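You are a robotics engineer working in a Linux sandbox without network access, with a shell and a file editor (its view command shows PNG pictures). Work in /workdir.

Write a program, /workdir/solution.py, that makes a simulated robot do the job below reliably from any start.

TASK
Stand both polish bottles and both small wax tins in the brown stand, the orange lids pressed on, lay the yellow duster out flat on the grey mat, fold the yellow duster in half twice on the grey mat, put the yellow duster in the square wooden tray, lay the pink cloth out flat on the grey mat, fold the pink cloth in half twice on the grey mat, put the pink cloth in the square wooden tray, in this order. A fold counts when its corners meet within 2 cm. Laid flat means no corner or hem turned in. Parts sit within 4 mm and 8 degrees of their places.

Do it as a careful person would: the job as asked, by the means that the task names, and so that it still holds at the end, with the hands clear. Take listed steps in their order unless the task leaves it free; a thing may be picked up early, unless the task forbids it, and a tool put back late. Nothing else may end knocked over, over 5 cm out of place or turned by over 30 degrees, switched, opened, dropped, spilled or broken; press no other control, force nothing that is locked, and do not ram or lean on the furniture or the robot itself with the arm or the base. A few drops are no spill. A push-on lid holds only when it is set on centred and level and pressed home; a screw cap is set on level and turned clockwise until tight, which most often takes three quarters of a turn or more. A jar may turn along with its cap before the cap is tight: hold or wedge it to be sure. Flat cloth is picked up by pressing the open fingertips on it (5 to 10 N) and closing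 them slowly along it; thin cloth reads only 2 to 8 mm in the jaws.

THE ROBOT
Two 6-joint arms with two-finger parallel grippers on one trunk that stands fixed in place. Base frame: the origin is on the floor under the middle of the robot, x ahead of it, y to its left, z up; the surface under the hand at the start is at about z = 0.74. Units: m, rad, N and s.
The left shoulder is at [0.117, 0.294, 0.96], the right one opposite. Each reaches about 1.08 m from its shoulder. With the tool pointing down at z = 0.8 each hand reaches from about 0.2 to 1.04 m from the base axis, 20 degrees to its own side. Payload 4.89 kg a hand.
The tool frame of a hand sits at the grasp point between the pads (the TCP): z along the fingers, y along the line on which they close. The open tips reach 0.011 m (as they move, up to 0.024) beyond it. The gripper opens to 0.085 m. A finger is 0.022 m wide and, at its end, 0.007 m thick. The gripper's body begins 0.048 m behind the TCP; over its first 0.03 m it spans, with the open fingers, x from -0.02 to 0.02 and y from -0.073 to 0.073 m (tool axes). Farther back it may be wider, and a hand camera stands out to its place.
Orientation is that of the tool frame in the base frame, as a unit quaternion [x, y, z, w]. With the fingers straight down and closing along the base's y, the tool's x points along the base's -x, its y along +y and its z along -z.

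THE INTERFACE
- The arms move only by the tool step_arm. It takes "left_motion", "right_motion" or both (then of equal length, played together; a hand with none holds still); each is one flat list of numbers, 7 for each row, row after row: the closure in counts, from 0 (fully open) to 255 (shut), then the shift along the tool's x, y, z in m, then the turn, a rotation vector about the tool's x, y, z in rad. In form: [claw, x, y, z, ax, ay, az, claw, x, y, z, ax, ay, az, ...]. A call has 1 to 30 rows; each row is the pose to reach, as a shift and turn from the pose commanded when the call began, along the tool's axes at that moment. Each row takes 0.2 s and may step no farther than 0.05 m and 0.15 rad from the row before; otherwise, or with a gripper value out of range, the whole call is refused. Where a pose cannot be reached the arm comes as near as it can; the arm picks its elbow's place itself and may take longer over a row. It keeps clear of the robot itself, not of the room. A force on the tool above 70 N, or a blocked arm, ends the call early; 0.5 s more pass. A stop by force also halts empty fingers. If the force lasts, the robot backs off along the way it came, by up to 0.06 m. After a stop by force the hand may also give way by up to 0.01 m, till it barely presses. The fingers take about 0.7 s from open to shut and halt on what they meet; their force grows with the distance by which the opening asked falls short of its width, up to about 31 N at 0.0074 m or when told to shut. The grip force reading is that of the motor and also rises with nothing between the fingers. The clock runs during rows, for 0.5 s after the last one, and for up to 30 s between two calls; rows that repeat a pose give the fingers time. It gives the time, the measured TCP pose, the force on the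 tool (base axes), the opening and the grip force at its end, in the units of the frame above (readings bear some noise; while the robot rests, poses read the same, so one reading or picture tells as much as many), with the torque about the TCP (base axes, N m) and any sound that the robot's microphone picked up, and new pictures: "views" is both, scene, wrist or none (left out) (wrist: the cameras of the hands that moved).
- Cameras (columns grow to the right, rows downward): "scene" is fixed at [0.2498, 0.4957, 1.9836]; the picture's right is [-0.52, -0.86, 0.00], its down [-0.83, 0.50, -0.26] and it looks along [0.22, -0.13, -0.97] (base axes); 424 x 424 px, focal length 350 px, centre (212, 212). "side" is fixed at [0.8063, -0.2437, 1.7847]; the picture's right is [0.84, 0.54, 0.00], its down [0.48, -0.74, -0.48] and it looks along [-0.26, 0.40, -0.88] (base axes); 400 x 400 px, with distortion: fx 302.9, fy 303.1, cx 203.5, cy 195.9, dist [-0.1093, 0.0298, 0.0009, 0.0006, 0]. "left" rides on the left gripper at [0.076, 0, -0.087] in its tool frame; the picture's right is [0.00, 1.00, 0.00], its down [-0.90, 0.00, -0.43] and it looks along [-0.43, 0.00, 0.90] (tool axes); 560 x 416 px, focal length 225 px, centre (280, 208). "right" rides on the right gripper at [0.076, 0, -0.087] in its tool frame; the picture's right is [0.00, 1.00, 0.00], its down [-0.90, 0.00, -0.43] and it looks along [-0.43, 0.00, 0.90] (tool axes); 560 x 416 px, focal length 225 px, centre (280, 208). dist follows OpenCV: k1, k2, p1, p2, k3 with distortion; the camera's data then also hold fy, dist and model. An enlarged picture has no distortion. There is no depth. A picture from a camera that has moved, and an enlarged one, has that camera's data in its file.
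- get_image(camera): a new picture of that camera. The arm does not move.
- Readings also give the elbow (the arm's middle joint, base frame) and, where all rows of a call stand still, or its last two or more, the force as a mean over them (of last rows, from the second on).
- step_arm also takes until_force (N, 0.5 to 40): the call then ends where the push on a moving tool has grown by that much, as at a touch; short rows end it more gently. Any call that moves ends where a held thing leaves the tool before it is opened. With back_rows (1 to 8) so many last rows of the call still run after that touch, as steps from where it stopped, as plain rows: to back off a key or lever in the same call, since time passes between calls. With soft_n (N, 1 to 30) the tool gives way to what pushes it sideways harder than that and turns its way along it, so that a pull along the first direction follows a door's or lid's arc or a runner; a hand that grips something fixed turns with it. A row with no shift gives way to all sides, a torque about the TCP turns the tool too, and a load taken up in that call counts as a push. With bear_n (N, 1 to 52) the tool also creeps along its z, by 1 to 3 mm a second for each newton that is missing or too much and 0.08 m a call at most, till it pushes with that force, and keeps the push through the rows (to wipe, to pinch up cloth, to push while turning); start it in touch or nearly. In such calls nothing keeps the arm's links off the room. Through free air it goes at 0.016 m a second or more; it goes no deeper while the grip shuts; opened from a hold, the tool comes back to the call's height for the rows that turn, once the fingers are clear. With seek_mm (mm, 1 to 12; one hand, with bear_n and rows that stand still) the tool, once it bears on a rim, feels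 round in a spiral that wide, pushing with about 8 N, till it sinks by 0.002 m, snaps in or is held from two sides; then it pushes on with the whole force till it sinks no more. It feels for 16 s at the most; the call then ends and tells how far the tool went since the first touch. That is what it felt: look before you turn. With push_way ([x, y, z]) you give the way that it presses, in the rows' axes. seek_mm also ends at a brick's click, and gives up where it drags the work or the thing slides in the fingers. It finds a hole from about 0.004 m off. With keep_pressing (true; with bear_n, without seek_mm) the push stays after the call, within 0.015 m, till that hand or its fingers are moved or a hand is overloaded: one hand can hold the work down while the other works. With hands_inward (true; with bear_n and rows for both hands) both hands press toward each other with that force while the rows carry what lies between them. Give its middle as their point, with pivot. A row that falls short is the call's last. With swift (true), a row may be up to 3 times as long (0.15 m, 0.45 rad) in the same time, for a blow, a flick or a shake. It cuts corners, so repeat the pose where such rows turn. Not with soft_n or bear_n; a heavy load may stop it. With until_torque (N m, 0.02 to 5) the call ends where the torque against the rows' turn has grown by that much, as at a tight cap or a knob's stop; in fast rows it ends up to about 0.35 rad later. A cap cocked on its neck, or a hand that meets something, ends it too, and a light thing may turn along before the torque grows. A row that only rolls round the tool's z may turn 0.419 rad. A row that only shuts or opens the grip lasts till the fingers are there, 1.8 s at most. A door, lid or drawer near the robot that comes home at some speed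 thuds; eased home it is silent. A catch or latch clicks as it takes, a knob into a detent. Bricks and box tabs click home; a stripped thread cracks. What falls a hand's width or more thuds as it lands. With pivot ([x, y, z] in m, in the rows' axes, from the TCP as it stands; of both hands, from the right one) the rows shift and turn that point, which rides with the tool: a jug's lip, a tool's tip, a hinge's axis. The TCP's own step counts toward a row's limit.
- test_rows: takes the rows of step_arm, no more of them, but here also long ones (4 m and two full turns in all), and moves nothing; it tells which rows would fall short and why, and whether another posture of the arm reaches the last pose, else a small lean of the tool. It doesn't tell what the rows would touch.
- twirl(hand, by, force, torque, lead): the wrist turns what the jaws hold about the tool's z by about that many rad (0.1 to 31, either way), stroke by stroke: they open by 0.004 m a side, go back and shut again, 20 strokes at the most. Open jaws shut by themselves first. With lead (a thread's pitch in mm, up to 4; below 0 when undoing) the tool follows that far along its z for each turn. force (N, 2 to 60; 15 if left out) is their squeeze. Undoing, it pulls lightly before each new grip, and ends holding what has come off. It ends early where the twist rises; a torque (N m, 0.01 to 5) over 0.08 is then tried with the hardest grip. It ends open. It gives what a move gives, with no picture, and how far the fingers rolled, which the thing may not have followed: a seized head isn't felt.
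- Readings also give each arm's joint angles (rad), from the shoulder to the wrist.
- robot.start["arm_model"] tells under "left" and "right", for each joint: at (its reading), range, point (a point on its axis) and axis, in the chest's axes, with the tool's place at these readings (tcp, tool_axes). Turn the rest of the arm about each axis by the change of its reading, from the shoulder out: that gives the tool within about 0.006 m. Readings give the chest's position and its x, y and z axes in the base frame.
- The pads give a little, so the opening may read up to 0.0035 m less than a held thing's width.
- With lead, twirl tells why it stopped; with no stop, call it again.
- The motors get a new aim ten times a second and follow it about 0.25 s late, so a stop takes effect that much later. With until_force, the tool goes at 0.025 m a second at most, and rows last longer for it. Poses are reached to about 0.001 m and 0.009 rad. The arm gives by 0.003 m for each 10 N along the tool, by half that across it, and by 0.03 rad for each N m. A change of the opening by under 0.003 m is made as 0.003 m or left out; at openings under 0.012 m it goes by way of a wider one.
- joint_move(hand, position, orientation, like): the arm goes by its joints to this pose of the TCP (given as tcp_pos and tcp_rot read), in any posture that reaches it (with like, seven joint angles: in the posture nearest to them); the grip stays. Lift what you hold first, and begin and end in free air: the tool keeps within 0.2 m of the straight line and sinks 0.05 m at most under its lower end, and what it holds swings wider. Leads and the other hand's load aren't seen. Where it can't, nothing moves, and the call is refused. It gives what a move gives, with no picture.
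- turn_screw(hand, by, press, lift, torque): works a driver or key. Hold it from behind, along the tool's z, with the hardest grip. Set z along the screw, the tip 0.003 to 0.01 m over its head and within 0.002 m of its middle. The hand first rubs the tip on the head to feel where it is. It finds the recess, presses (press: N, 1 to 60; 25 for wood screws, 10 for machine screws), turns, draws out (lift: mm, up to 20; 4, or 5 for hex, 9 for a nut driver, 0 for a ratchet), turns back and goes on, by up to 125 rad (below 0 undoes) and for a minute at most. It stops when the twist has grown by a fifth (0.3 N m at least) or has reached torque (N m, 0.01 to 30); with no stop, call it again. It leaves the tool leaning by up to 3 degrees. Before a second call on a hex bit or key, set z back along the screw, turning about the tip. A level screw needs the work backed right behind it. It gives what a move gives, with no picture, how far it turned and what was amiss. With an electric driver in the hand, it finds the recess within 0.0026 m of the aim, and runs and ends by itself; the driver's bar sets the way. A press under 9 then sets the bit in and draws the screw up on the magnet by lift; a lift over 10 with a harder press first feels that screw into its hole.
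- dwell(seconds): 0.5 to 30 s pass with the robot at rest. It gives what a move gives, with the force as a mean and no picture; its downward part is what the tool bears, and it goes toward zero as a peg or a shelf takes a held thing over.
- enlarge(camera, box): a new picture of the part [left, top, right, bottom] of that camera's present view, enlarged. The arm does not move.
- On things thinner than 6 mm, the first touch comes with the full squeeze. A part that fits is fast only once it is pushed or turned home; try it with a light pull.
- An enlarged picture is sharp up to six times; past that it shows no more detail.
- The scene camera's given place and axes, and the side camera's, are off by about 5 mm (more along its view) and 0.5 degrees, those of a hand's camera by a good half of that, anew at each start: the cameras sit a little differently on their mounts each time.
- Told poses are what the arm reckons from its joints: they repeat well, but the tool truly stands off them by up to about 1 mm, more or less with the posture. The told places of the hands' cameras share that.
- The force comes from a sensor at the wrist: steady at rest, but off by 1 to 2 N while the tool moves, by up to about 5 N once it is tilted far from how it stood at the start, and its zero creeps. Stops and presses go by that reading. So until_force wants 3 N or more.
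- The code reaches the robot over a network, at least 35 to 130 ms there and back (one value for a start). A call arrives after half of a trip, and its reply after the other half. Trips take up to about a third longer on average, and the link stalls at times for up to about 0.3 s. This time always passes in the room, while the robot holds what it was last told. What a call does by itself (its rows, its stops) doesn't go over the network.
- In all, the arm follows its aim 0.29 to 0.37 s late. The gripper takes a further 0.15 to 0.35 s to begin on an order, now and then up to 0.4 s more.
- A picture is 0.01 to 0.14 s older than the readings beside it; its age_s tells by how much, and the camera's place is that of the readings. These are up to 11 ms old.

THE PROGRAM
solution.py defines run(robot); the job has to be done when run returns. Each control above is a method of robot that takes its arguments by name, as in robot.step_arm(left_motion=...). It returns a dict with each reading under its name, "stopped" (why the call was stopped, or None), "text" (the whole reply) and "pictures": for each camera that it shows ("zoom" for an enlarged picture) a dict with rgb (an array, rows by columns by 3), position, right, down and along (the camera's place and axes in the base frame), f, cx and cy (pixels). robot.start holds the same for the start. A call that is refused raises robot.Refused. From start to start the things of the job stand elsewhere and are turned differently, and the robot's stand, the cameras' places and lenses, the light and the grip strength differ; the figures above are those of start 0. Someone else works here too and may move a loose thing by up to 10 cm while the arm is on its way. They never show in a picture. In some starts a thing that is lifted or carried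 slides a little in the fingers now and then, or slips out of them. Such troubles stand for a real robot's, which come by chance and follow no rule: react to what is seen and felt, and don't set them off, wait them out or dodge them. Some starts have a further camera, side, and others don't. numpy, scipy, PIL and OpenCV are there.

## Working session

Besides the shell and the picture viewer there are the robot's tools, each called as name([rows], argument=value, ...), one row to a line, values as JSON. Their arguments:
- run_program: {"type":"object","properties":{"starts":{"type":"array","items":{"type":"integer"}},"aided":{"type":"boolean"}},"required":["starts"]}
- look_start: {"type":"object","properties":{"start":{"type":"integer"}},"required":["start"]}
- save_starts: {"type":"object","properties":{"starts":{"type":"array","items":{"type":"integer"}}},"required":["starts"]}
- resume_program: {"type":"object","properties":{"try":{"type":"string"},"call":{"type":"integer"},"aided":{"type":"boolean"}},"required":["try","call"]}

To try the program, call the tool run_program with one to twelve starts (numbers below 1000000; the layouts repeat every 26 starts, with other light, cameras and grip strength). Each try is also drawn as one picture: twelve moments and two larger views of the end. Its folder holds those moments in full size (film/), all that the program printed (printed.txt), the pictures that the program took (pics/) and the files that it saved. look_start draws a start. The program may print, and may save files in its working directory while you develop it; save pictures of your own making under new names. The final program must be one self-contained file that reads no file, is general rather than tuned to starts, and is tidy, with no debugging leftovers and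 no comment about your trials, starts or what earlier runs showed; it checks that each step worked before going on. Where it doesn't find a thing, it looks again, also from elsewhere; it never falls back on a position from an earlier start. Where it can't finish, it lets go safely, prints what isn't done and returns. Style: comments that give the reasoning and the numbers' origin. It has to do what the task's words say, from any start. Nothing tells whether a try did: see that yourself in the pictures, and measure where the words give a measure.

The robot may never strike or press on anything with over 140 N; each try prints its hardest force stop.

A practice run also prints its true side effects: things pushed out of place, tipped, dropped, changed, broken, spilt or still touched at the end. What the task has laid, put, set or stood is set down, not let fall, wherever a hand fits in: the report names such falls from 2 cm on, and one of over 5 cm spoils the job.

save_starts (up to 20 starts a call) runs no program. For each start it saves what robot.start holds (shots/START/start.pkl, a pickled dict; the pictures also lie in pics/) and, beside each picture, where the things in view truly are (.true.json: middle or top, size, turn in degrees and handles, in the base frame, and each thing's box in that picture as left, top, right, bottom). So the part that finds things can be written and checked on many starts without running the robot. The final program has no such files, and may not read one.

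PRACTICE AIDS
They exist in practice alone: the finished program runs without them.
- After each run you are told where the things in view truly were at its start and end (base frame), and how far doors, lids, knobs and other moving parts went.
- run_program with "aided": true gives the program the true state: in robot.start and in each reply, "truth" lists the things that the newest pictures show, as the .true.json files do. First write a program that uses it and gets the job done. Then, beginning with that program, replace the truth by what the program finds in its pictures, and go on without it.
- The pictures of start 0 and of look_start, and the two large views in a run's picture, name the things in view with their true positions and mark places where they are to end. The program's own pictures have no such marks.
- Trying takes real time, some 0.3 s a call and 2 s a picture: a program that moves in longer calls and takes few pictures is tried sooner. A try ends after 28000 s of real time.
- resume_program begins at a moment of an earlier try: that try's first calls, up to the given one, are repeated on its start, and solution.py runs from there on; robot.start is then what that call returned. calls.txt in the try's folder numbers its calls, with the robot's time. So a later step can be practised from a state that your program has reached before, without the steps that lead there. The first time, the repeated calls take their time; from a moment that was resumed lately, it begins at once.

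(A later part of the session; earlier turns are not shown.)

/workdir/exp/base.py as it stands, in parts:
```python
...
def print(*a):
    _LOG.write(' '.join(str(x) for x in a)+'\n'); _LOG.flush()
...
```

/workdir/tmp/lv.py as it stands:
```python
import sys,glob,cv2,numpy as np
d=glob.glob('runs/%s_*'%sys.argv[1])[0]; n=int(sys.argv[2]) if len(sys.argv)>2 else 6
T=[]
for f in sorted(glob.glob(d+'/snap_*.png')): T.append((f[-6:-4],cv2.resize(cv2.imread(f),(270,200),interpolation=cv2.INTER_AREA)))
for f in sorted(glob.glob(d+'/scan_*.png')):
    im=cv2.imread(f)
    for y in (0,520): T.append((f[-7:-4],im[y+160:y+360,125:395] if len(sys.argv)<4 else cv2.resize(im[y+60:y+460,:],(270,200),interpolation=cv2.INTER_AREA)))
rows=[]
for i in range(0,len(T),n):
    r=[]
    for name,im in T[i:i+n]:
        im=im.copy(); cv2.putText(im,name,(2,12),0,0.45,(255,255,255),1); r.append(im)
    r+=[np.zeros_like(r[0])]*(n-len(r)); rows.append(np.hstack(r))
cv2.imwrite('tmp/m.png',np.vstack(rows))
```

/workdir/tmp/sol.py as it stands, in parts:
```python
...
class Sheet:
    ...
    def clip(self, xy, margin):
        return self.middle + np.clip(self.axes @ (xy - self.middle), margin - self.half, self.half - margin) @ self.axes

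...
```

resume_program(try="053_start131", call=238, aided=true)

```text
start 131: the program ran to its end; ended at 488 s after 40 calls; force stops 0; side effects: none; picture: runs/054_start131/film.png
truly, at the start (base frame, m): small wax tin middle [0.49, -0.154, 0.758], turned -113.0 degrees; polish bottle middle [0.591, -0.221, 0.783], turned 154.0 degrees; small wax tin middle [0.478, -0.073, 0.758], turned -165.0 degrees; polish bottle middle [0.575, -0.33, 0.783], turned -5.0 degrees; orange tin lid middle [0.567, -0.112, 0.747], turned -169.0 degrees; orange tin lid middle [0.643, -0.133, 0.747], turned -80.0 degrees; yellow duster middle [0.531, 0.687, 0.758], its own corners [[0.51, 0.57, 0.741], [0.57, 0.651, 0.741], [0.497, 0.799, 0.749], [0.545, 0.599, 0.75]], 20% lying open; grey mat top [0.755, 0.205, 0.742], turned -90.0 degrees; cloth tray top [0.936, -0.217, 0.747], turned -91.0 degrees; pink cloth middle [0.806, 0.578, 0.761], its own corners [[0.834, 0.679, 0.741], [0.806, 0.602, 0.741], [0.798, 0.528, 0.781], [0.788, 0.659, 0.742]], 24% lying open; brown polish stand middle [0.74, -0.206, 0.755], turned -90.0 degrees
truly, at the end (base frame, m): small wax tin middle [0.741, -0.183, 0.772], turned -114.0 degrees; polish bottle middle [0.741, -0.248, 0.797], turned 156.0 degrees; small wax tin middle [0.742, -0.115, 0.772], turned -164.0 degrees; polish bottle middle [0.741, -0.306, 0.797], turned -8.0 degrees; orange tin lid middle [0.742, -0.115, 0.787], turned -171.0 degrees; orange tin lid middle [0.741, -0.183, 0.786], turned -15.0 degrees; yellow duster middle [0.682, 0.193, 0.745], its own corners [[0.532, 0.122, 0.76], [0.528, 0.131, 0.743], [0.841, 0.122, 0.745], [0.837, 0.135, 0.759]], 49% lying open; grey mat top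 [0.755, 0.205, 0.742], turned -90.0 degrees; cloth tray top [0.936, -0.217, 0.747], turned -91.0 degrees; pink cloth middle [0.806, 0.578, 0.761], its own corners [[0.834, 0.679, 0.741], [0.806, 0.602, 0.741], [0.798, 0.528, 0.781], [0.788, 0.659, 0.742]], 24% lying open; brown polish stand middle [0.74, -0.206, 0.755], turned -90.0 degrees; orange t-shirt middle [0.705, -0.544, 0.752], its own corners (two of the hem, then the upper outer ends) [[0.511, -0.541, 0.745], [0.507, -0.554, 0.765], [0.659, -0.626, 0.759], [0.654, -0.464, 0.759]], the middle of its top edge [0.815, -0.558, 0.759], 37% lying open; square wooden tray middle [0.936, -0.217, 0.757], turned -91.0 degrees
```

```bash
cd /workdir; cat runs/054_start131/log.txt; python3 tmp/lv.py 054 4
```

```text
scan y 1 448.6 739 area 0.0913 open 0.99 e1 296 e2 434 [0.89, 0.22, 0.56, 0.87] [[0.52, 0.414, 0.751], [0.529, 0.127, 0.743], [0.84, 0.121, 0.746], [0.83, 0.417, 0.743]]
[(0.313, array([ 0., -1.])), (0.29, array([1.  , 0.03])), (0.311, array([0.01, 1.  ])), (0.294, array([-1.  , -0.03]))]
  plans 6 0.24
OVER {'tip': 0.75, 'verbose': 1, 'out': array([-0.0101, -0.9999])} ['left', 'right'] [ 0.03 -1.  ] [array([0., 0., 0.]), array([0.  , 0.44, 0.  ])]
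@ pressed 459.7 [0.0365, 0.0358] tips [[-278, 127, 0], [-282, -127, -2]] c [[-296, -154, 10], [-9, -154, 1], [6, 156, 4], [-290, 155, 1]]
@ lifted 463.7 [0.0026, 0.0026] tips [[-254, 126, 18], [-257, -127, 16]] c [[-258, -154, 19], [-13, -154, 1], [2, 158, 3], [-262, 151, 18]]
@ apex 466.6 [0.0026, 0.0026] tips [[-130, 126, 109], [-138, -126, 106]] c [[-140, -154, 111], [-13, -154, 1], [3, 158, 3], [-138, 152, 111]]
@ laid 469.8 [0.0026, 0.0026] tips [[-25, 126, 11], [-34, -124, 12]] c [[-37, -152, 20], [-13, -154, 1], [5, 157, 3], [-30, 152, 21]]
@ opened 471.6 [0.0157, 0.0157] tips [[-24, 126, 10], [-34, -125, 10]] c [[-45, -147, 33], [-13, -154, 1], [5, 157, 3], [-37, 150, 28]]
@ gone 474.3 [0.0157, 0.0157] tips [[29, 126, 47], [16, -145, 44]] c [[-4, -151, 18], [-13, -155, 1], [5, 157, 3], [-8, 154, 17]]
scan y 2 488.0 827 area 0.0449 open 0.49 e1 20 e2 313 [0.0, 0.73, 0.0, 0.04] [[0.532, 0.122, 0.76], [0.528, 0.131, 0.743], [0.841, 0.122, 0.745], [0.837, 0.135, 0.759]]
```

View /workdir/tmp/m.png

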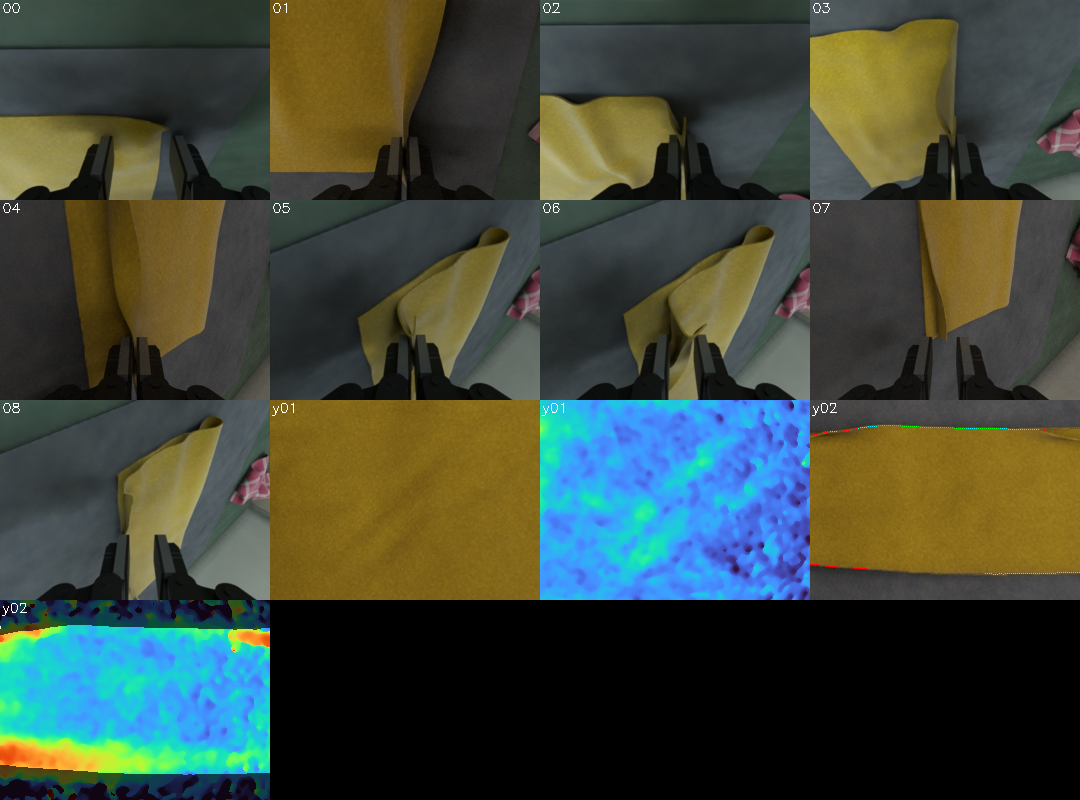

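```bash
cd /workdir; python3 - <<'E'
import re,glob,numpy as np
g=[]
for f in glob.glob('runs/053_*/log.txt'):
    kind=None
    for l in open(f):
        if re.match(r'(PAIR|ONE|FOLD1|FOLD2|STOW|UNFOLD)',l): kind=l.split()[0]; line=l
        if l.startswith('  lifted') and kind=='PAIR':
            g+=[float(x) for x in re.findall(r'\((0\.\d+),',l)]
g=np.array(g)*1000
print(np.histogram(g,[0,1.3,1.5,1.7,1.9,2.1,2.3,2.5,2.7,2.9,3.2,3.6,4,5,9]))
E
cat src/30_rig.py | sed -n 1,200p
```

```text
(array([ 6,  1,  0,  0, 25,  1, 56, 12, 11, 25,  5,  1,  1,  3]), array([0. , 1.3, 1.5, 1.7, 1.9, 2.1, 2.3, 2.5, 2.7, 2.9, 3.2, 3.6, 4. ,
       5. , 9. ]))

# ---------------------------------------------------------------------------------------------
# The robot: moves, looks and what it has learnt about its cameras and the bench
# ---------------------------------------------------------------------------------------------
TRAVEL_Z = 0.93     # the fingertips clear the bottles in the stand (0.84) by 6 cm


class Rig:
    def __init__(self, robot):
        self.robot = robot
        self.state = robot.start
        self.opening = {hand: JAW for hand in HANDS}
        self.mount = {hand: np.zeros(6) for hand in HANDS}
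        self.grey = {}      # the mat's colour as each hand's camera sees it
        self.pressed = False
        self.snaps = 0
        self.caution = 0.0  # more room that is asked for after the robot has balked at a free move
        self.mat = None
        self.corner = np.array([np.inf, np.inf])    # where the two walls meet
        self.boxes = {}     # things to keep clear of, each as its lowest and its highest corner

    # ----- readings

    def axes(self, hand):
        return Rotation.from_quat(self.state[hand + '_tcp_rot']).as_matrix()

    def pose(self, hand):
        place = np.array(self.state[hand + '_tcp_pos'])
        return posed(place, self.axes(hand), heading(hand, place) + SIDE[hand] * self.state[hand + '_joint angles'][6])

    def gap(self, hand):
        return self.state[hand + '_finger_gap']

    def force(self, hand):
        return np.array(self.state.get(hand + '_mean force', self.state[hand + '_wrist_force']))

    def on_bench(self, xy, margin=0.0):
        return np.all((BENCH[0] - margin < xy - self.mat) & (xy - self.mat < BENCH[1] + margin), axis=-1)

    # ----- moving

    def clearance(self, paths, resting=None):
        """The least room to walls, bench and other arm along dense paths; below 0 if out of reach.
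        A hand with no path stays where it is, or at its resting pose if one is given."""
        poses = {**(resting or {hand: self.pose(hand) for hand in HANDS}), **paths}
        arms = {hand: Posture(hand, poses[hand]) for hand in HANDS}
        if not all(arms[hand].in_reach().all() for hand in paths):
            return -1.0
        return min([arms[LEFT].gap_to(arms[RIGHT]).min()]
                   + [arms[hand].room(self.corner, self.boxes.values()).min() for hand in paths])

    def move(self, paths, gap=None, step=0.045, hold=0, despite_loss=False, **options):
        """Takes each hand through its waypoints and returns why it stopped, if asked to stop.

        A waypoint is a pose, or a pose with the opening as a seventh number. gap is an opening to
        go to on the way to the first waypoint, hold a number of rows to stand still at the end.
        With despite_loss the move goes on to its end even if a held thing leaves the fingers.
        """
        full = {}
        for hand, path in paths.items():
            full[hand] = [np.r_[self.pose(hand), self.opening[hand]]]
            for q in np.atleast_2d(path) if np.ndim(path[0]) == 0 else path:
                opening = q[6] if len(q) > 6 else full[hand][-1][6] if gap is None else gap
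                full[hand].append(np.r_[q[:6], opening])
            full[hand] += full[hand][-1:] * hold
        rows = blend(full, step)
        while len(next(iter(rows.values()))):
            ends = {hand: rows[hand][:30][-1] for hand in rows}
            shift = max(dist(self.pose(hand)[:3], ends[hand][:3]) for hand in rows)
            motions = {hand + '_motion': self._rows(hand, rows[hand][:30]) for hand in rows}
            try:
                self.state = self.robot.step_arm(**motions, **options)
            except self.robot.Refused as refusal:
                raise Trouble(str(refusal)) from refusal
            ex = [l for l in self.state['text'].split('\n') if not l.startswith(('time', 'left_', 'right_', 'chest', 'left joints', 'right joints', 'pictures')) and 'changed by as much' not in l]  # dev
            if ex: note('  !!', self.state['time'], ex)  # dev
            self.opening.update({hand: ends[hand][6] for hand in rows})
            self.snaps += any('snap' in line for line in self.state['text'].split('\n') if 'heard' in line)
            stopped = self.state['stopped']
            if stopped and 'as much as was asked' in stopped:
                return stopped
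            lost = stopped and despite_loss and re.search(r'row (\d+).*left the tool', stopped)
            if stopped and not lost:
                raise Trouble(stopped)
            # A press leaves the hand's aim up to 2 cm under its place, so the next lift ends low.
            limit = 0.03 if self.pressed else 0.012
            self.pressed = 'bear_n' in options or (self.pressed and shift < 0.01)
            if not (self.pressed or lost) and any(dist(self.pose(hand)[:3], ends[hand][:3]) > limit for hand in rows):
                raise Trouble('a hand fell short of its pose')
            done = int(lost[1]) - 1 if lost else 30
            rows = blend({hand: [np.r_[self.pose(hand), self.opening[hand]], *rows[hand][done:]] for hand in rows}, 0.049)
        return None

    def _rows(self, hand, poses):
        """Poses as step_arm rows: shifts and turns from the present pose, in the tool's axes."""
        axes = self.axes(hand)
        shift = (poses[:, :3] - self.state[hand + '_tcp_pos']) @ axes
        turn = Rotation.from_matrix(axes.T @ frames(poses)).as_rotvec()
        closure = np.clip(255 * (1 - poses[:, 6] / JAW), 0, 255)
        return np.column_stack([closure, shift, turn]).ravel().tolist()

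    def set_gap(self, hands, gap, **options):
        return self.move({hand: self.pose(hand) for hand in hands}, gap, **options)

    def withdraw(self, hands, by):
        """Takes empty hands straight up. Leaving a pressed thing can be told as its loss, which is no matter."""
        self.move({hand: within_reach(hand, [raised(self.pose(hand), z) for z in (by / 2, by)]) for hand in hands},
                  despite_loss=True)

    def keep_clear_of(self, name, middle, along, half, top):
        """Notes a box on the bench, with 15 mm to spare for the open fingers."""
        extent = np.abs(along) * half[0] + np.abs(across(along)) * half[1] + 0.015
        self.boxes[name] = (np.r_[middle - extent, 0], np.r_[middle + extent, top + 0.015])

    @staticmethod
    def route(starts, goals, floor):
        """Dense paths to the goals that rise to floor first and come down from it last."""
        paths = {}
        for hand, goal in goals.items():
            here = starts[hand]
            far = dist(here[:2], goal[:2]) > 0.02 or abs(here[3] - goal[3]) > 0.2
            low = floor if far else 0
            paths[hand] = [here, at_height(here, max(here[2], low)), at_height(goal, max(goal[2], low)), goal]
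        dense = blend(paths)
        moving = np.any([np.abs(np.diff(np.vstack([paths[hand][0], dense[hand]]), axis=0)).max(axis=1) > 1e-6
                         for hand in goals], axis=0)
        moving[-1] = True
        return {hand: within_reach(hand, dense[hand][moving]) for hand in goals}

    def travel(self, goals, gap=None, floor=TRAVEL_Z, hold=0):
        """Free moves to the goals: together if there is room, else in turn, higher up or by way of the parks."""
        def orders(aims):
            singly = [{hand: aims[hand]} for hand in aims]
            return [[aims], singly, singly[::-1]][:2 * len(aims) - 1]

        self.get_clear()
        best = (-0.015, None)       # the balls stand out from the true arm by more than that
        detours = [[]] + orders({hand: self.park(hand) for hand in HANDS})
        if len(goals) == 2:
            # The hands turn while they are still well apart.
            apart = 0.13 * unit(goals[LEFT][:2] - goals[RIGHT][:2])
            wide = {hand: within_reach(hand, shifted(raised(goals[hand], 0.05), SIDE[hand] * apart)) for hand in HANDS}
            detours += [detour + order for detour in detours[:2] for order in orders(wide)]
        for detour, height, order in itertools.product(detours, (floor, 1.02), orders(goals)):
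            here, legs, room = {hand: self.pose(hand) for hand in HANDS}, [], np.inf
            for aims in detour + order:
                legs.append(self.route(here, aims, height))
                room = min(room, self.clearance(legs[-1], here))
                here.update({hand: path[-1] for hand, path in legs[-1].items()})
            best = max(best, (room, legs), key=lambda option: option[0])
            if room > 0.005 + self.caution:
                break
        if best[1] is None:
            raise Trouble('there is no clear way for the hands')
        if best[0] < 0.005 or len(best[1]) > 1: note('  travel', round(best[0], 3), len(best[1]))  # dev
        try:
            for paths in best[1]:
                self.move(paths, gap, 0.049, hold)
        except Trouble:
            self.caution += 0.02
            self.get_clear()
            raise
        self.caution = max(0.0, self.caution - 0.005)

    def get_clear(self):
        """Steps out of a tight spot, from which no free move would pass the test."""
        barred = set()
        for _ in range(6):
            here = {hand: self.pose(hand) for hand in HANDS}
            if not -1 < self.clearance(here) < 0.003 + self.caution:
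                return
            steps = {(hand, k): within_reach(hand, shifted(raised(here[hand], 0.02), 0.03 * way(k * np.pi / 4)))
                     for hand in HANDS for k in range(8) if (hand, k) not in barred}
            hand, k = max(steps, key=lambda key: self.clearance({**here, key[0]: steps[key]}))
            note('  getclear', self.clearance(here), hand, k)  # dev
            try:
                self.move({hand: steps[hand, k]})
            except Trouble:
                barred.add((hand, k))

    def park(self, hand):
        """A pose high up at the hand's own side of the mat, out of the other's way."""
        xy = np.array([0.5, 0.42 * SIDE[hand]]) if self.mat is None else np.array(
            [min(self.mat[0] - 0.05, 0.62), self.mat[1] + (0.36 if hand == LEFT else -0.45)])
        return within_reach(hand, pose(xy, 1.05, heading(hand, xy)))

    # ----- looking

    def look(self, hand, box=None):
        """A picture from a hand's camera, enlarged to the pixel box if one is given."""
        if box is None:
            reply = self.robot.get_image(camera=hand)
        else:
            reply = self.robot.enlarge(camera=hand, box=[int(round(n)) for n in box])
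        self.truth = reply.get('truth')  # dev
        return View(reply['pictures'][hand if box is None else 'zoom'], self.mount[hand])

    def look_at(self, hand, centre, half, z=MAT_Z):
        """An enlarged picture of the box round centre, from where the hand stands."""
        axes = self.axes(hand)
```

```bash
cd /workdir; cat src/50_scan.py; cat exp/lab.py; cat tmp/lv.py; which gcc cc g++ clang
```

```text
# ---------------------------------------------------------------------------------------------
# Seeing a cloth: its outline and its height, from several views of one hand camera
# ---------------------------------------------------------------------------------------------
@dataclass(frozen=True)
class Fabric:
    name: str

    def colour(self, red, blue, light):
        """By log colour ratios against the mat. Where the pink one's stripes cross it is nearly
        neutral, but twice as bright as the mat."""
        if self is YELLOW:
            return (blue < -0.55) & (red > 0.03) & (red < -0.45 * blue)
        return (red > np.where(light > 0.45, 0.035, 0.11)) & (blue > -0.085)


YELLOW, PINK = Fabric('yellow duster'), Fabric('pink cloth')
SHORT, LONG = 0.293, 0.315      # the sides of either cloth, measured in pictures of it lying flat
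STEP = 0.002        # spacing of the points of an outline


def sweep_heights(views, cloths, grid, levels):
    """For each cell the level on which the views' fine textures agree best, and how well.

    The cloth's edge and its shadow would drown the weave, so the texture is taken apart from them.
    """
    grains = []
    for view, cloth in zip(views, cloths):
        sizes = np.array([0.00078, 0.0033]) * view.lens[0, 0] / (view.place[2] - levels[0])     # the weave's, in pixels
        grains.append((view.grain(cloth, *sizes) + view.grain(~cloth, *sizes)) * view.free())
    scores = []
    for z in levels:
        maps = [grid.draw(view, grain, z) for view, grain in zip(views, grains)]
        joint, apart = sum(maps) ** 2, sum(m * m for m in maps)
        ratios = [cv2.GaussianBlur(joint, (0, 0), window) / (cv2.GaussianBlur(apart, (0, 0), window) + 0.05)
                  for window in np.array([0.0025, 0.006]) / grid.cell]
        scores.append((sum(ratios) / 2 - 1) / (len(views) - 1))
    scores = np.array(scores)
    best = np.clip(scores.argmax(axis=0), 1, len(levels) - 2)
    samples = [np.take_along_axis(scores, (best + k)[None], 0)[0] for k in (-1, 0, 1)]
    return np.interp(best + peak_shift(*samples), np.arange(len(levels)), levels), samples[1]


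def largest_patch(mask):
    """The largest connected part of a mask, with its holes filled, and its contour in cells."""
    mask = cv2.morphologyEx(mask.astype(np.uint8), cv2.MORPH_OPEN, np.ones((3, 3), np.uint8))
    contours = cv2.findContours(mask, cv2.RETR_EXTERNAL, cv2.CHAIN_APPROX_NONE)[0]
    if not contours:
        raise Trouble('the cloth is not in view')
    contour = max(contours, key=cv2.contourArea)
    return cv2.drawContours(np.zeros_like(mask), [contour], 0, 1, -1) > 0, contour[:, 0]


@dataclass
class Corner:
    """A tip of the outline. merit, 0 to 1, tells how much it looks like a bare corner of the cloth."""
    index: int
    xy: np.ndarray
    arms: tuple     # the ways that the outline takes from here, forward and backward
    angle: float
    merit: float


def crossing(a, b):
    """Where two lines meet, each given as a point and a direction."""
    normals = np.array([across(a[1]), across(b[1])])
    return np.linalg.lstsq(normals, [normals[0] @ a[0], normals[1] @ b[0]], rcond=None)[0]


class Hem:
    """One of the four sides of a cloth that lies more or less open, or of a folded one."""

    def __init__(self, points, rim):
        self.points, self.rim = points, rim
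        core = np.float32(points[len(points) // 8:-(len(points) // 8)] * 1000)
        line = cv2.fitLine(core, cv2.DIST_L1, 0, 0.01, 0.01).ravel().astype(float)
        self.along = line[:2] * np.sign(line[:2] @ (points[-1] - points[0]))
        self.inward = across(self.along)
        self.line = (line[2:] / 1000, self.along)

    def join(self, before, after):
        """Its ends are where its line meets those of its neighbours."""
        self.ends = np.array([crossing(before.line, self.line), crossing(self.line, after.line)])
        self.length = dist(*self.ends)
        self.middle = self.ends.mean(axis=0)

    def at(self, run):
        """The point of the outline that far along from the first end."""
        return self.points[np.argmin(np.abs((self.points - self.ends[0]) @ self.along - run))]


class Scan:
    """The cloth as it lies. The outline runs anticlockwise; rim is the height just inside it."""

    def __init__(self, views, grey, fabric, centre, half, floor=MAT_Z):
        self.views, self.grey, self.fabric = views, grey, fabric
        self.grid = grid = Grid(centre, half, 0.001)
        levels = floor + np.r_[np.arange(-0.006, 0.03, 0.001), np.arange(0.03, 0.07, 0.0015)]
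        cloths = [cv2.morphologyEx(fabric.colour(*view.chroma(grey)).astype(np.uint8), cv2.MORPH_CLOSE,
                                   np.ones((3, 3), np.uint8)) > 0 for view in views]
        z, self.trust = sweep_heights(views, cloths, grid, levels)
        z = cv2.medianBlur(z.astype(np.float32), 5)
        seen = [grid.draw(view, view.free(), z) for view in views]
        votes = sum(s * grid.draw(view, np.float32(cloth), z) for view, cloth, s in zip(views, cloths, seen))
        self.mask, contour = largest_patch(cv2.GaussianBlur(votes / np.maximum(sum(seen), 1), (0, 0), 1) > 0.55)
        self.photo = grid.draw(views[0], views[0].rgb, z)  # dev
        self.area = self.mask.sum() * grid.cell ** 2
        self.middle = grid.points()[self.mask].mean(axis=0)
        self.height = z - self.ground(z, floor)
        self.trace(contour)
        self.corners = self.find_corners()

    def ground(self, z, floor):
        """The bare surface round the cloth as the cameras see it, so that their errors cancel."""
        gap = cv2.distanceTransform((~self.mask).astype(np.uint8), cv2.DIST_L2, 3) * self.grid.cell
        bare = (gap > 0.012) & (gap < 0.05) & (self.trust > 0.5) & (np.abs(z - floor) < 0.005)
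        if bare.sum() < 2000:
            return floor
        terms = np.dstack([self.grid.points() - self.middle, np.ones(z.shape)])
        fit = least_squares(lambda c: terms[bare][::7] @ c - z[bare][::7], [0, 0, floor], loss='cauchy', f_scale=0.001)
        return terms @ fit.x

    def trace(self, contour):
        line = self.grid.xy(contour[::-1] if cv2.contourArea(contour, oriented=True) < 0 else contour)
        line = sum(np.roll(line, k, axis=0) for k in range(-2, 3)) / 5
        line = np.vstack([line, line[:1]])
        run = np.r_[0, np.cumsum(np.linalg.norm(np.diff(line, axis=0), axis=1))]
        marks = np.arange(0, run[-1] - STEP / 2, STEP)
        self.outline = np.column_stack([np.interp(marks, run, line[:, k]) for k in (0, 1)])
        chord = np.roll(self.outline, -4, axis=0) - np.roll(self.outline, 4, axis=0)
        self.inward = across(chord.T).T / np.linalg.norm(chord, axis=1, keepdims=True)
        self.rim, self.band = self.inside(0.004, 0.012), self.inside(0.008, 0.024)

    def inside(self, near, far):
        """For each point of the outline, the cloth's height between two distances inward."""
        heights = np.median([self.grid.read(self.height, self.outline + depth * self.inward)
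                             for depth in np.linspace(near, far, 5)], axis=0)
        return np.median([np.roll(heights, k) for k in range(-3, 4)], axis=0)

    def stretch(self, start, count, values=None):
        """count points of the outline (or their values) from start on; backward if count < 0."""
        values = self.outline if values is None else values
        return values[(start + np.sign(count) * np.arange(abs(count))) % len(values)]

    def find_corners(self):
        ahead, behind = (np.roll(self.outline, -k, axis=0) - self.outline for k in (9, -9))
        angles = (bearing(behind.T) - bearing(ahead.T)) % (2 * np.pi)
        least = np.min([np.roll(angles, k) for k in range(-8, 9)], axis=0)
        corners = []
        for index in np.flatnonzero((angles == least) & (angles < 2.5)):
            arms, wobble, lines = [], 0, []
            for sense in (1, -1):
                points = self.stretch(index + 3 * sense, 15 * sense)
                arm = unit(points[-4:].mean(axis=0) - points[:4].mean(axis=0))
                wobble = max(wobble, np.ptp(points @ across(arm)))
                arms.append(arm)
                lines.append((points.mean(axis=0), arm))
            angle = (bearing(arms[1]) - bearing(arms[0])) % (2 * np.pi)
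            meet = crossing(*lines)
            blunt = dist(meet, self.outline[index])
            rim = np.percentile(self.stretch(index - 14, 29, self.rim), 80)
            # A bare corner is square, sharp, straight-sided and lies low; a fold stands over 10 mm high.
            doubt = np.array([(abs(angle - np.pi / 2) - 0.12) / 0.3, (blunt - 0.004) / 0.005,
                              (wobble - 0.002) / 0.004, (rim - 0.004) / 0.005])
            merit = float(np.exp(-np.sum(np.maximum(doubt, 0) ** 2)))
            corners.append(Corner(index, meet if blunt < 0.005 else self.outline[index], tuple(arms), angle, merit))
        return corners

    @cached_property
    def hems(self):
        """The outline cut into four, anticlockwise, at its farthest points along the diagonals."""
        tilt = np.radians(cv2.minAreaRect(np.float32(self.outline * 1000))[2])
        cuts = [int(np.argmax(self.outline @ way(tilt + (k + 0.5) * np.pi / 2))) for k in range(4)]
        counts = np.maximum((np.roll(cuts, -1) - cuts) % len(self.outline), 12) + 1
        hems = [Hem(self.stretch(cut, n), self.stretch(cut, n, self.rim)) for cut, n in zip(cuts, counts)]
        for k, hem in enumerate(hems):
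            hem.join(hems[k - 1], hems[(k + 1) % 4])
        return hems

    def lack(self, corner):
        """How far the outline stays from a point where there should be a corner."""
        return np.linalg.norm(self.outline - corner, axis=1).min()

    def peak(self, near, radius):
        """The cloth's greatest height round a point, bar the highest tenth, which may be noise."""
        inside = self.mask & (np.linalg.norm(self.grid.points() - near, axis=2) < radius) & (self.trust > 0.3)
        return np.percentile(self.height[inside], 90) if inside.any() else 0.0

    def picture(self, truth=None, marks=()):  # dev
        a = self.photo[:, :, ::-1].copy()  # dev
        b = cv2.applyColorMap(np.clip((self.height + 0.002) / 0.024 * 255, 0, 255).astype('u1'), cv2.COLORMAP_TURBO)  # dev
        b[~self.mask] //= 3  # dev
        px = lambda p: tuple(int(round(x)) for x in self.grid.cells(np.array(p)[:2]))  # dev
        for p, r in zip(self.outline, self.rim):  # dev
            cv2.circle(a, px(p), 0, (0, 255, 0) if r < 0.005 else (255, 255, 0) if r < 0.008 else (0, 0, 255), -1)  # dev
        for c in self.corners:  # dev
            cv2.putText(a, '%d' % (c.merit * 99), px(c.xy), 0, 0.45, (255, 255, 255), 1)  # dev
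        for i, p in enumerate(truth['own_corners'] if truth else []):  # dev
            cv2.circle(b, px(p), 5, (255, 255, 255), 1); cv2.putText(b, '%d' % i, px(np.array(p)[:2] + 0.005), 0, 0.45, (255, 255, 255), 1)  # dev
        for p, d in marks:  # dev
            cv2.line(a, px(p - d), px(p + d), (255, 0, 0), 2)  # dev
        pad = lambda m: cv2.copyMakeBorder(m, *[max(0, x) for n in m.shape[:2] for x in ((520 - n) // 2, 520 - n - (520 - n) // 2)], 0)[:520, :520]  # dev
        return np.vstack([pad(a), pad(b)])  # dev


@dataclass
class Flaw:
    """A place where a flat cloth would reach, and how far inward of it the cloth really begins."""
    xy: np.ndarray
    inward: np.ndarray
    depth: float
    offset: np.ndarray      # from the cloth's middle

    def among(self, treated):
        """Whether it has been treated before and has not got much better since."""
        same = [old for old in treated if old.inward @ self.inward > 0.8 and dist(old.offset, self.offset) < 0.06]
        return bool(same) and self.depth > min(old.depth for old in same) - 0.009


class Sheet:
    """The rectangle that the cloth would cover if all of it lay flat.

    Where the cloth is short, either of two opposite sides could be the one that is turned in. A
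    true hem lies lower than a fold, and a side that has been ironed in vain is likelier a true hem.
    """

    def __init__(self, scan, ironed=()):
        self.scan = scan
        trust = 1 / (1 + (np.maximum(scan.band, 0) / 0.007) ** 2)
        trust *= 1 + 0.35 * np.any([scan.inward @ flaw.inward > 0.9 for flaw in ironed], axis=0)
        best = -np.inf
        sides = np.array([SHORT, LONG])
        for hem, half, anchor in itertools.product(scan.hems, (sides / 2, sides[::-1] / 2), np.ndindex(2, 2)):
            axes = np.array([hem.along, hem.inward])
            local = scan.outline @ axes.T
            low, high = np.percentile(local, [6, 94], axis=0)
            middle = np.where(anchor, high - half, low + half)
            out = (np.abs(local - middle) - half).max(axis=1)
            score = trust @ np.exp(-(out / 0.004) ** 2) - 2 * np.sum(out > 0.007)
            if score > best:
                best, self.axes, self.half, self.middle, self.beyond = score, axes, half, middle @ axes, out.max()

    def clip(self, xy, margin):
        return self.middle + np.clip(self.axes @ (xy - self.middle), margin - self.half, self.half - margin) @ self.axes

    def flaws(self, ironed):
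        """Deepest first, 7 cm apart. A corner that is turned in is short by 14 mm or more, a hem
        by 20 mm. One that has been ironed may still curl up, and be short by up to 15 mm."""
        runs = np.linspace(-1, 1, 13)
        spots = {(a, b) for run in runs for end in (-1, 1) for a, b in ((run, end), (end, run))}
        found = []
        for spot in sorted(spots):
            xy = self.middle + (self.half * spot) @ self.axes
            edge = self.scan.outline[np.argmin(np.linalg.norm(self.scan.outline - xy, axis=1))]
            flaw = Flaw(xy, unit(edge - xy), dist(edge, xy), xy - self.middle)
            limit = 0.0155 if any(dist(old.offset, flaw.offset) < 0.05 for old in ironed) else 0.012
            if flaw.depth > limit and not self.scan.grid.read(self.scan.mask, xy):
                found.append(flaw)
        flaws = []
        for flaw in sorted(found, key=lambda flaw: -flaw.depth):
            if all(dist(flaw.xy + flaw.depth * flaw.inward, other.xy + other.depth * other.inward) > 0.07 for other in flaws):
                flaws.append(flaw)
        return flaws


class Lab:
    """Experiments from a resumed state, with one hand watching from the side."""
    def __init__(self, robot, pkl, fabric, place):
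        self.rig = rig = Rig(robot)
        rig.mount, rig.grey, rig.mat = pickle.loads(pkl)
        rig.corner = rig.mat + WALLS
        for h in HANDS: rig.opening[h] = min(JAW, rig.gap(h))
        st = rig.mat + [-0.015, -0.411]
        rig.keep_clear_of('stand', st, way(np.pi / 2), STAND_HALF, SEAT[LID] + LID.height)
        rig.keep_clear_of('bottles', st + [0, -0.07], way(np.pi / 2), (0.05, 0.02), SEAT[BOTTLE] + BOTTLE.height)
        self.hands = Hands(rig); self.tray = Tray(rig); self.tray.along = way(np.pi / 2)
        self.c = Cloth(rig, self.hands, self.tray, fabric); self.c.place = np.array(place)
        self.n = 0; self.eye = None

    def watch(self, hand, xy, d, far=0.2):
        self.eye, self.at = hand, np.r_[xy, MAT_Z + 0.02]
        psi = heading(hand, xy - far * d)
        q = pose(xy - far * d, 0.80, psi + wrap(bearing(d) - psi), 0.35 * d)
        try:
            self.rig.travel({hand: q}, JAW, floor=0.86)
        except Trouble as e:
            note('no watch', e)

    def snap(self, tag, half=0.07, at=None):
        rig, h = self.rig, self.eye
        if h is None: return
        axes = rig.axes(h)
        local = ((self.at if at is None else at) - rig.state[h + '_tcp_pos'] - axes @ CAMERA_AT) @ (axes @ CAMERA_AXES.T)
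        u, v = 225 * local[:2] / local[2] + [280, 208]; r = 225 * half / local[2]
        box = [max(u - r, 0), max(v - 0.74 * r, 0), min(u + r, 559), min(v + 0.74 * r, 415)]
        im = rig.look(h, box).rgb[::-1, ::-1, ::-1].copy()
        t = next((t for t in rig.truth or [] if t['name'] == self.c.fabric.name), None)
        cv2.putText(im, tag, (5, 20), 0, 0.7, (255, 255, 255), 2)
        cv2.imwrite('snap_%02d.png' % self.n, im); self.n += 1
        c = t and np.array(t['own_corners'])
        note('snap', tag, rig.state['time'], [(round(rig.gap(x), 4), self.hands.tips(x)[:3].round(4), rig.force(x)) for x in HANDS if x != h][0], t and ((c - c[0] * [1, 1, 0] - [0, 0, MAT_Z]) * 1000).round().astype(int).tolist())

    def pinch(self, hand, grip, yaw, force=6, snaps=True):
        rig, hands = self.rig, self.hands
        q = pose(grip.xy, MAT_Z, yaw, grip.tilt * grip.inward)
        rig.travel({hand: within_reach(hand, raised(q, 0.06), TIPS)}, grip.gap, floor=0.86)
        hands.go({hand: raised(q, 0.035)})
        hands.press({hand: q}, force)
        if snaps: self.snap('pressed')
        shares = np.linspace(0, 1, int(grip.gap / 0.004) + 1)[1:]
        base = rig.pose(hand)
        for part in np.array_split(shares, 2 if snaps else 1):
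            rig.move({hand: [np.r_[shifted(at_height(base, rig.pose(hand)[2]), t * (grip.held - grip.xy)), (1 - t) * grip.gap] for t in part]}, bear_n=force)
            if snaps: self.snap('closing')
        hands.go({hand: [raised(hands.tips(hand), z) for z in (0.004, 0.008, 0.012, 0.025)]})
        self.snap('lifted')

    def release(self, hand, pull, gap=0.014, back=0.045):
        rig, hands = self.rig, self.hands
        self.snap('laid')
        rig.move({hand: raised(rig.pose(hand), 0.004)}, gap, despite_loss=True)
        self.snap('opened')
        q = rig.pose(hand)
        rig.move({hand: [shifted(raised(q, 0.004), back * pull), shifted(raised(q, 0.03), (back + 0.02) * pull)]}, step=0.008, despite_loss=True)
        self.snap('gone')
        rig.withdraw([hand], 0.08)
        self.snap('later')

    def eyes(self, tag, hands=HANDS):
        for h in hands:
            im = self.rig.look(h, [130, 90, 430, 312]).rgb[:, :, ::-1].copy()
            cv2.putText(im, tag + ' ' + h[0], (5, 20), 0, 0.7, (255, 255, 255), 2)
            cv2.imwrite('snap_%02d.png' % self.n, im); self.n += 1
        self.tell(tag)

    def tell(self, tag):
        rig = self.rig
        t = next((t for t in rig.truth or [] if t['name'] == self.c.fabric.name), None)
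        c = t and np.array(t['own_corners'])
        note('snap', tag, rig.state['time'], [round(rig.gap(x), 4) for x in HANDS], t and ((c - c[0] * [1, 1, 0] - [0, 0, MAT_Z]) * 1000).round().astype(int).tolist())

    def halve(self, scan, points, along, length, bias, gap=0.036, only=None):
        """centre-lift by two points; the leading half is longer by 2*bias"""
        c = self.c
        def options():
            for sense in (1, -1):
                grips = [Grip(p - sense * bias * along, along, gap) for p in points]
                for handicap, plan in c.hangs_by_two(grips, length - 0.015, dist(*points), 0.08):
                    if way(bearing(plan.pull) - plan.turn) @ along * sense > 0 and (only is None or (plan.pull @ only > 0.9 and abs(plan.turn) < 0.7)):
                        yield handicap, plan
        plan = self.hands.easiest(options())
        note('HALVE', plan.pull.round(2), round(plan.turn, 2), {h: q.round(3) for h, q in plan.starts.items()})
        c.show(scan, plan)
        return plan

    def do(self, plan, look=True, pinch=None):
        rig, hands, c = self.rig, self.hands, self.c
        hs = list(plan.starts)
        if pinch: pinch(plan)
        else: hands.pinch(plan)
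        if look: self.eyes('lifted', hs)
        hands.go(plan.up, 0.03)
        if look: self.eyes('up', hs)
        hands.go(plan.down, 0.03)
        if look: self.eyes('laid', hs)
        rig.set_gap(hs, max(g.gap for g in plan.grips.values()), despite_loss=True)
        rig.withdraw(hs, 0.09)
        c.place = np.mean([p[-1][:2] for p in plan.down.values()], axis=0) - 0.075 * plan.pull

    def shut(self, plan, force=6):
        rig, hands = self.rig, self.hands
        gap = max(g.gap for g in plan.grips.values())
        hands.press(plan.starts, force)
        rig.move({h: [np.r_[shifted(rig.pose(h), t * (g.held - g.xy)), (1 - t) * gap] for t in (0.33, 0.67, 1)] for h, g in plan.grips.items()}, bear_n=force)
        hands.go({h: [raised(hands.tips(h), z) for z in (0.004, 0.008, 0.012, 0.025)] for h in plan.starts})

    def carry(self, scan, grip, length, pull, centre, roll=0.0, side=None, eye=LEFT):
        """right hand alone; roll leans the tool about the closing line toward `side`"""
        rig, hands, c = self.rig, self.hands, self.c
        drag = 0.06
        plan = hands.easiest(hands.hangs({RIGHT: grip}, length, 0, centre - (length / 2 + drag) * pull, pull, drag))
        note('CARRY', plan.pull.round(2), round(plan.turn, 2), plan.starts[RIGHT].round(3), plan.down[RIGHT][-1].round(3))
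        c.show(scan, plan)
        hands.hover(plan, grip.gap)
        hands.press(plan.starts, 6); self.eyes('pressed', [RIGHT])
        self.shut(plan); self.eyes('lifted', [RIGHT])
        hands.go(plan.up, 0.03); self.eyes('up', [RIGHT])
        self.far_eye('up', hands.tips(RIGHT)[:3] - [0, 0, 0.08])
        hands.go(plan.down, 0.03); self.eyes('laid', [RIGHT])
        rig.set_gap([RIGHT], grip.gap, despite_loss=True)
        rig.withdraw([RIGHT], 0.09)
        c.place = centre

    def far_eye(self, tag, at, hand=LEFT):
        rig = self.rig
        d = unit(at[:2] - rig.pose(hand)[:2])
        psi = heading(hand, at[:2] - 0.26 * d)
        try:
            rig.travel({hand: within_reach(hand, pose(at[:2] - 0.26 * d, 0.84, psi + wrap(bearing(d) - psi), 0.9 * d))}, JAW, floor=0.86)
        except Trouble as e:
            note('no watch', e); return
        self.eye = hand
        self.snap(tag, 0.15, at)
        rig.travel({hand: rig.park(hand)}, JAW)
import sys,glob,cv2,numpy as np
d=glob.glob('runs/%s_*'%sys.argv[1])[0]; n=int(sys.argv[2]) if len(sys.argv)>2 else 6
T=[]
for f in sorted(glob.glob(d+'/snap_*.png')): T.append((f[-6:-4],cv2.resize(cv2.imread(f),(270,200),interpolation=cv2.INTER_AREA)))
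for f in sorted(glob.glob(d+'/scan_*.png')):
    im=cv2.imread(f)
    for y in (0,520): T.append((f[-7:-4],im[y+160:y+360,125:395] if len(sys.argv)<4 else cv2.resize(im[y+60:y+460,:],(270,200),interpolation=cv2.INTER_AREA)))
rows=[]
for i in range(0,len(T),n):
    r=[]
    for name,im in T[i:i+n]:
        im=im.copy(); cv2.putText(im,name,(2,12),0,0.45,(255,255,255),1); r.append(im)
    r+=[np.zeros_like(r[0])]*(n-len(r)); rows.append(np.hstack(r))
cv2.imwrite('tmp/m.png',np.vstack(rows))which: no gcc in (/usr/local/sbin:/usr/local/bin:/usr/sbin:/usr/bin:/sbin:/bin)
which: no cc in (/usr/local/sbin:/usr/local/bin:/usr/sbin:/usr/bin:/sbin:/bin)
which: no g++ in (/usr/local/sbin:/usr/local/bin:/usr/sbin:/usr/bin:/sbin:/bin)
which: no clang in (/usr/local/sbin:/usr/local/bin:/usr/sbin:/usr/bin:/sbin:/bin)
```

```bash
cd /workdir; python3 - <<'E'
import cv2,numpy as np
T=[]
for k in (1,2,5,6,7,8):
    im=cv2.imread('runs/054_start131/snap_%02d.png'%k); h,w=im.shape[:2]
    im=im[int(h*.35):,int(w*.25):int(w*.75)]
    im=cv2.resize(np.clip(im*1.5,0,255).astype('u1'),(400,385),interpolation=cv2.INTER_CUBIC); T.append(im)
cv2.imwrite('tmp/m.png',np.vstack([np.hstack(T[:3]),np.hstack(T[3:])])); print(h,w)
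E
```

```text
416 560
```

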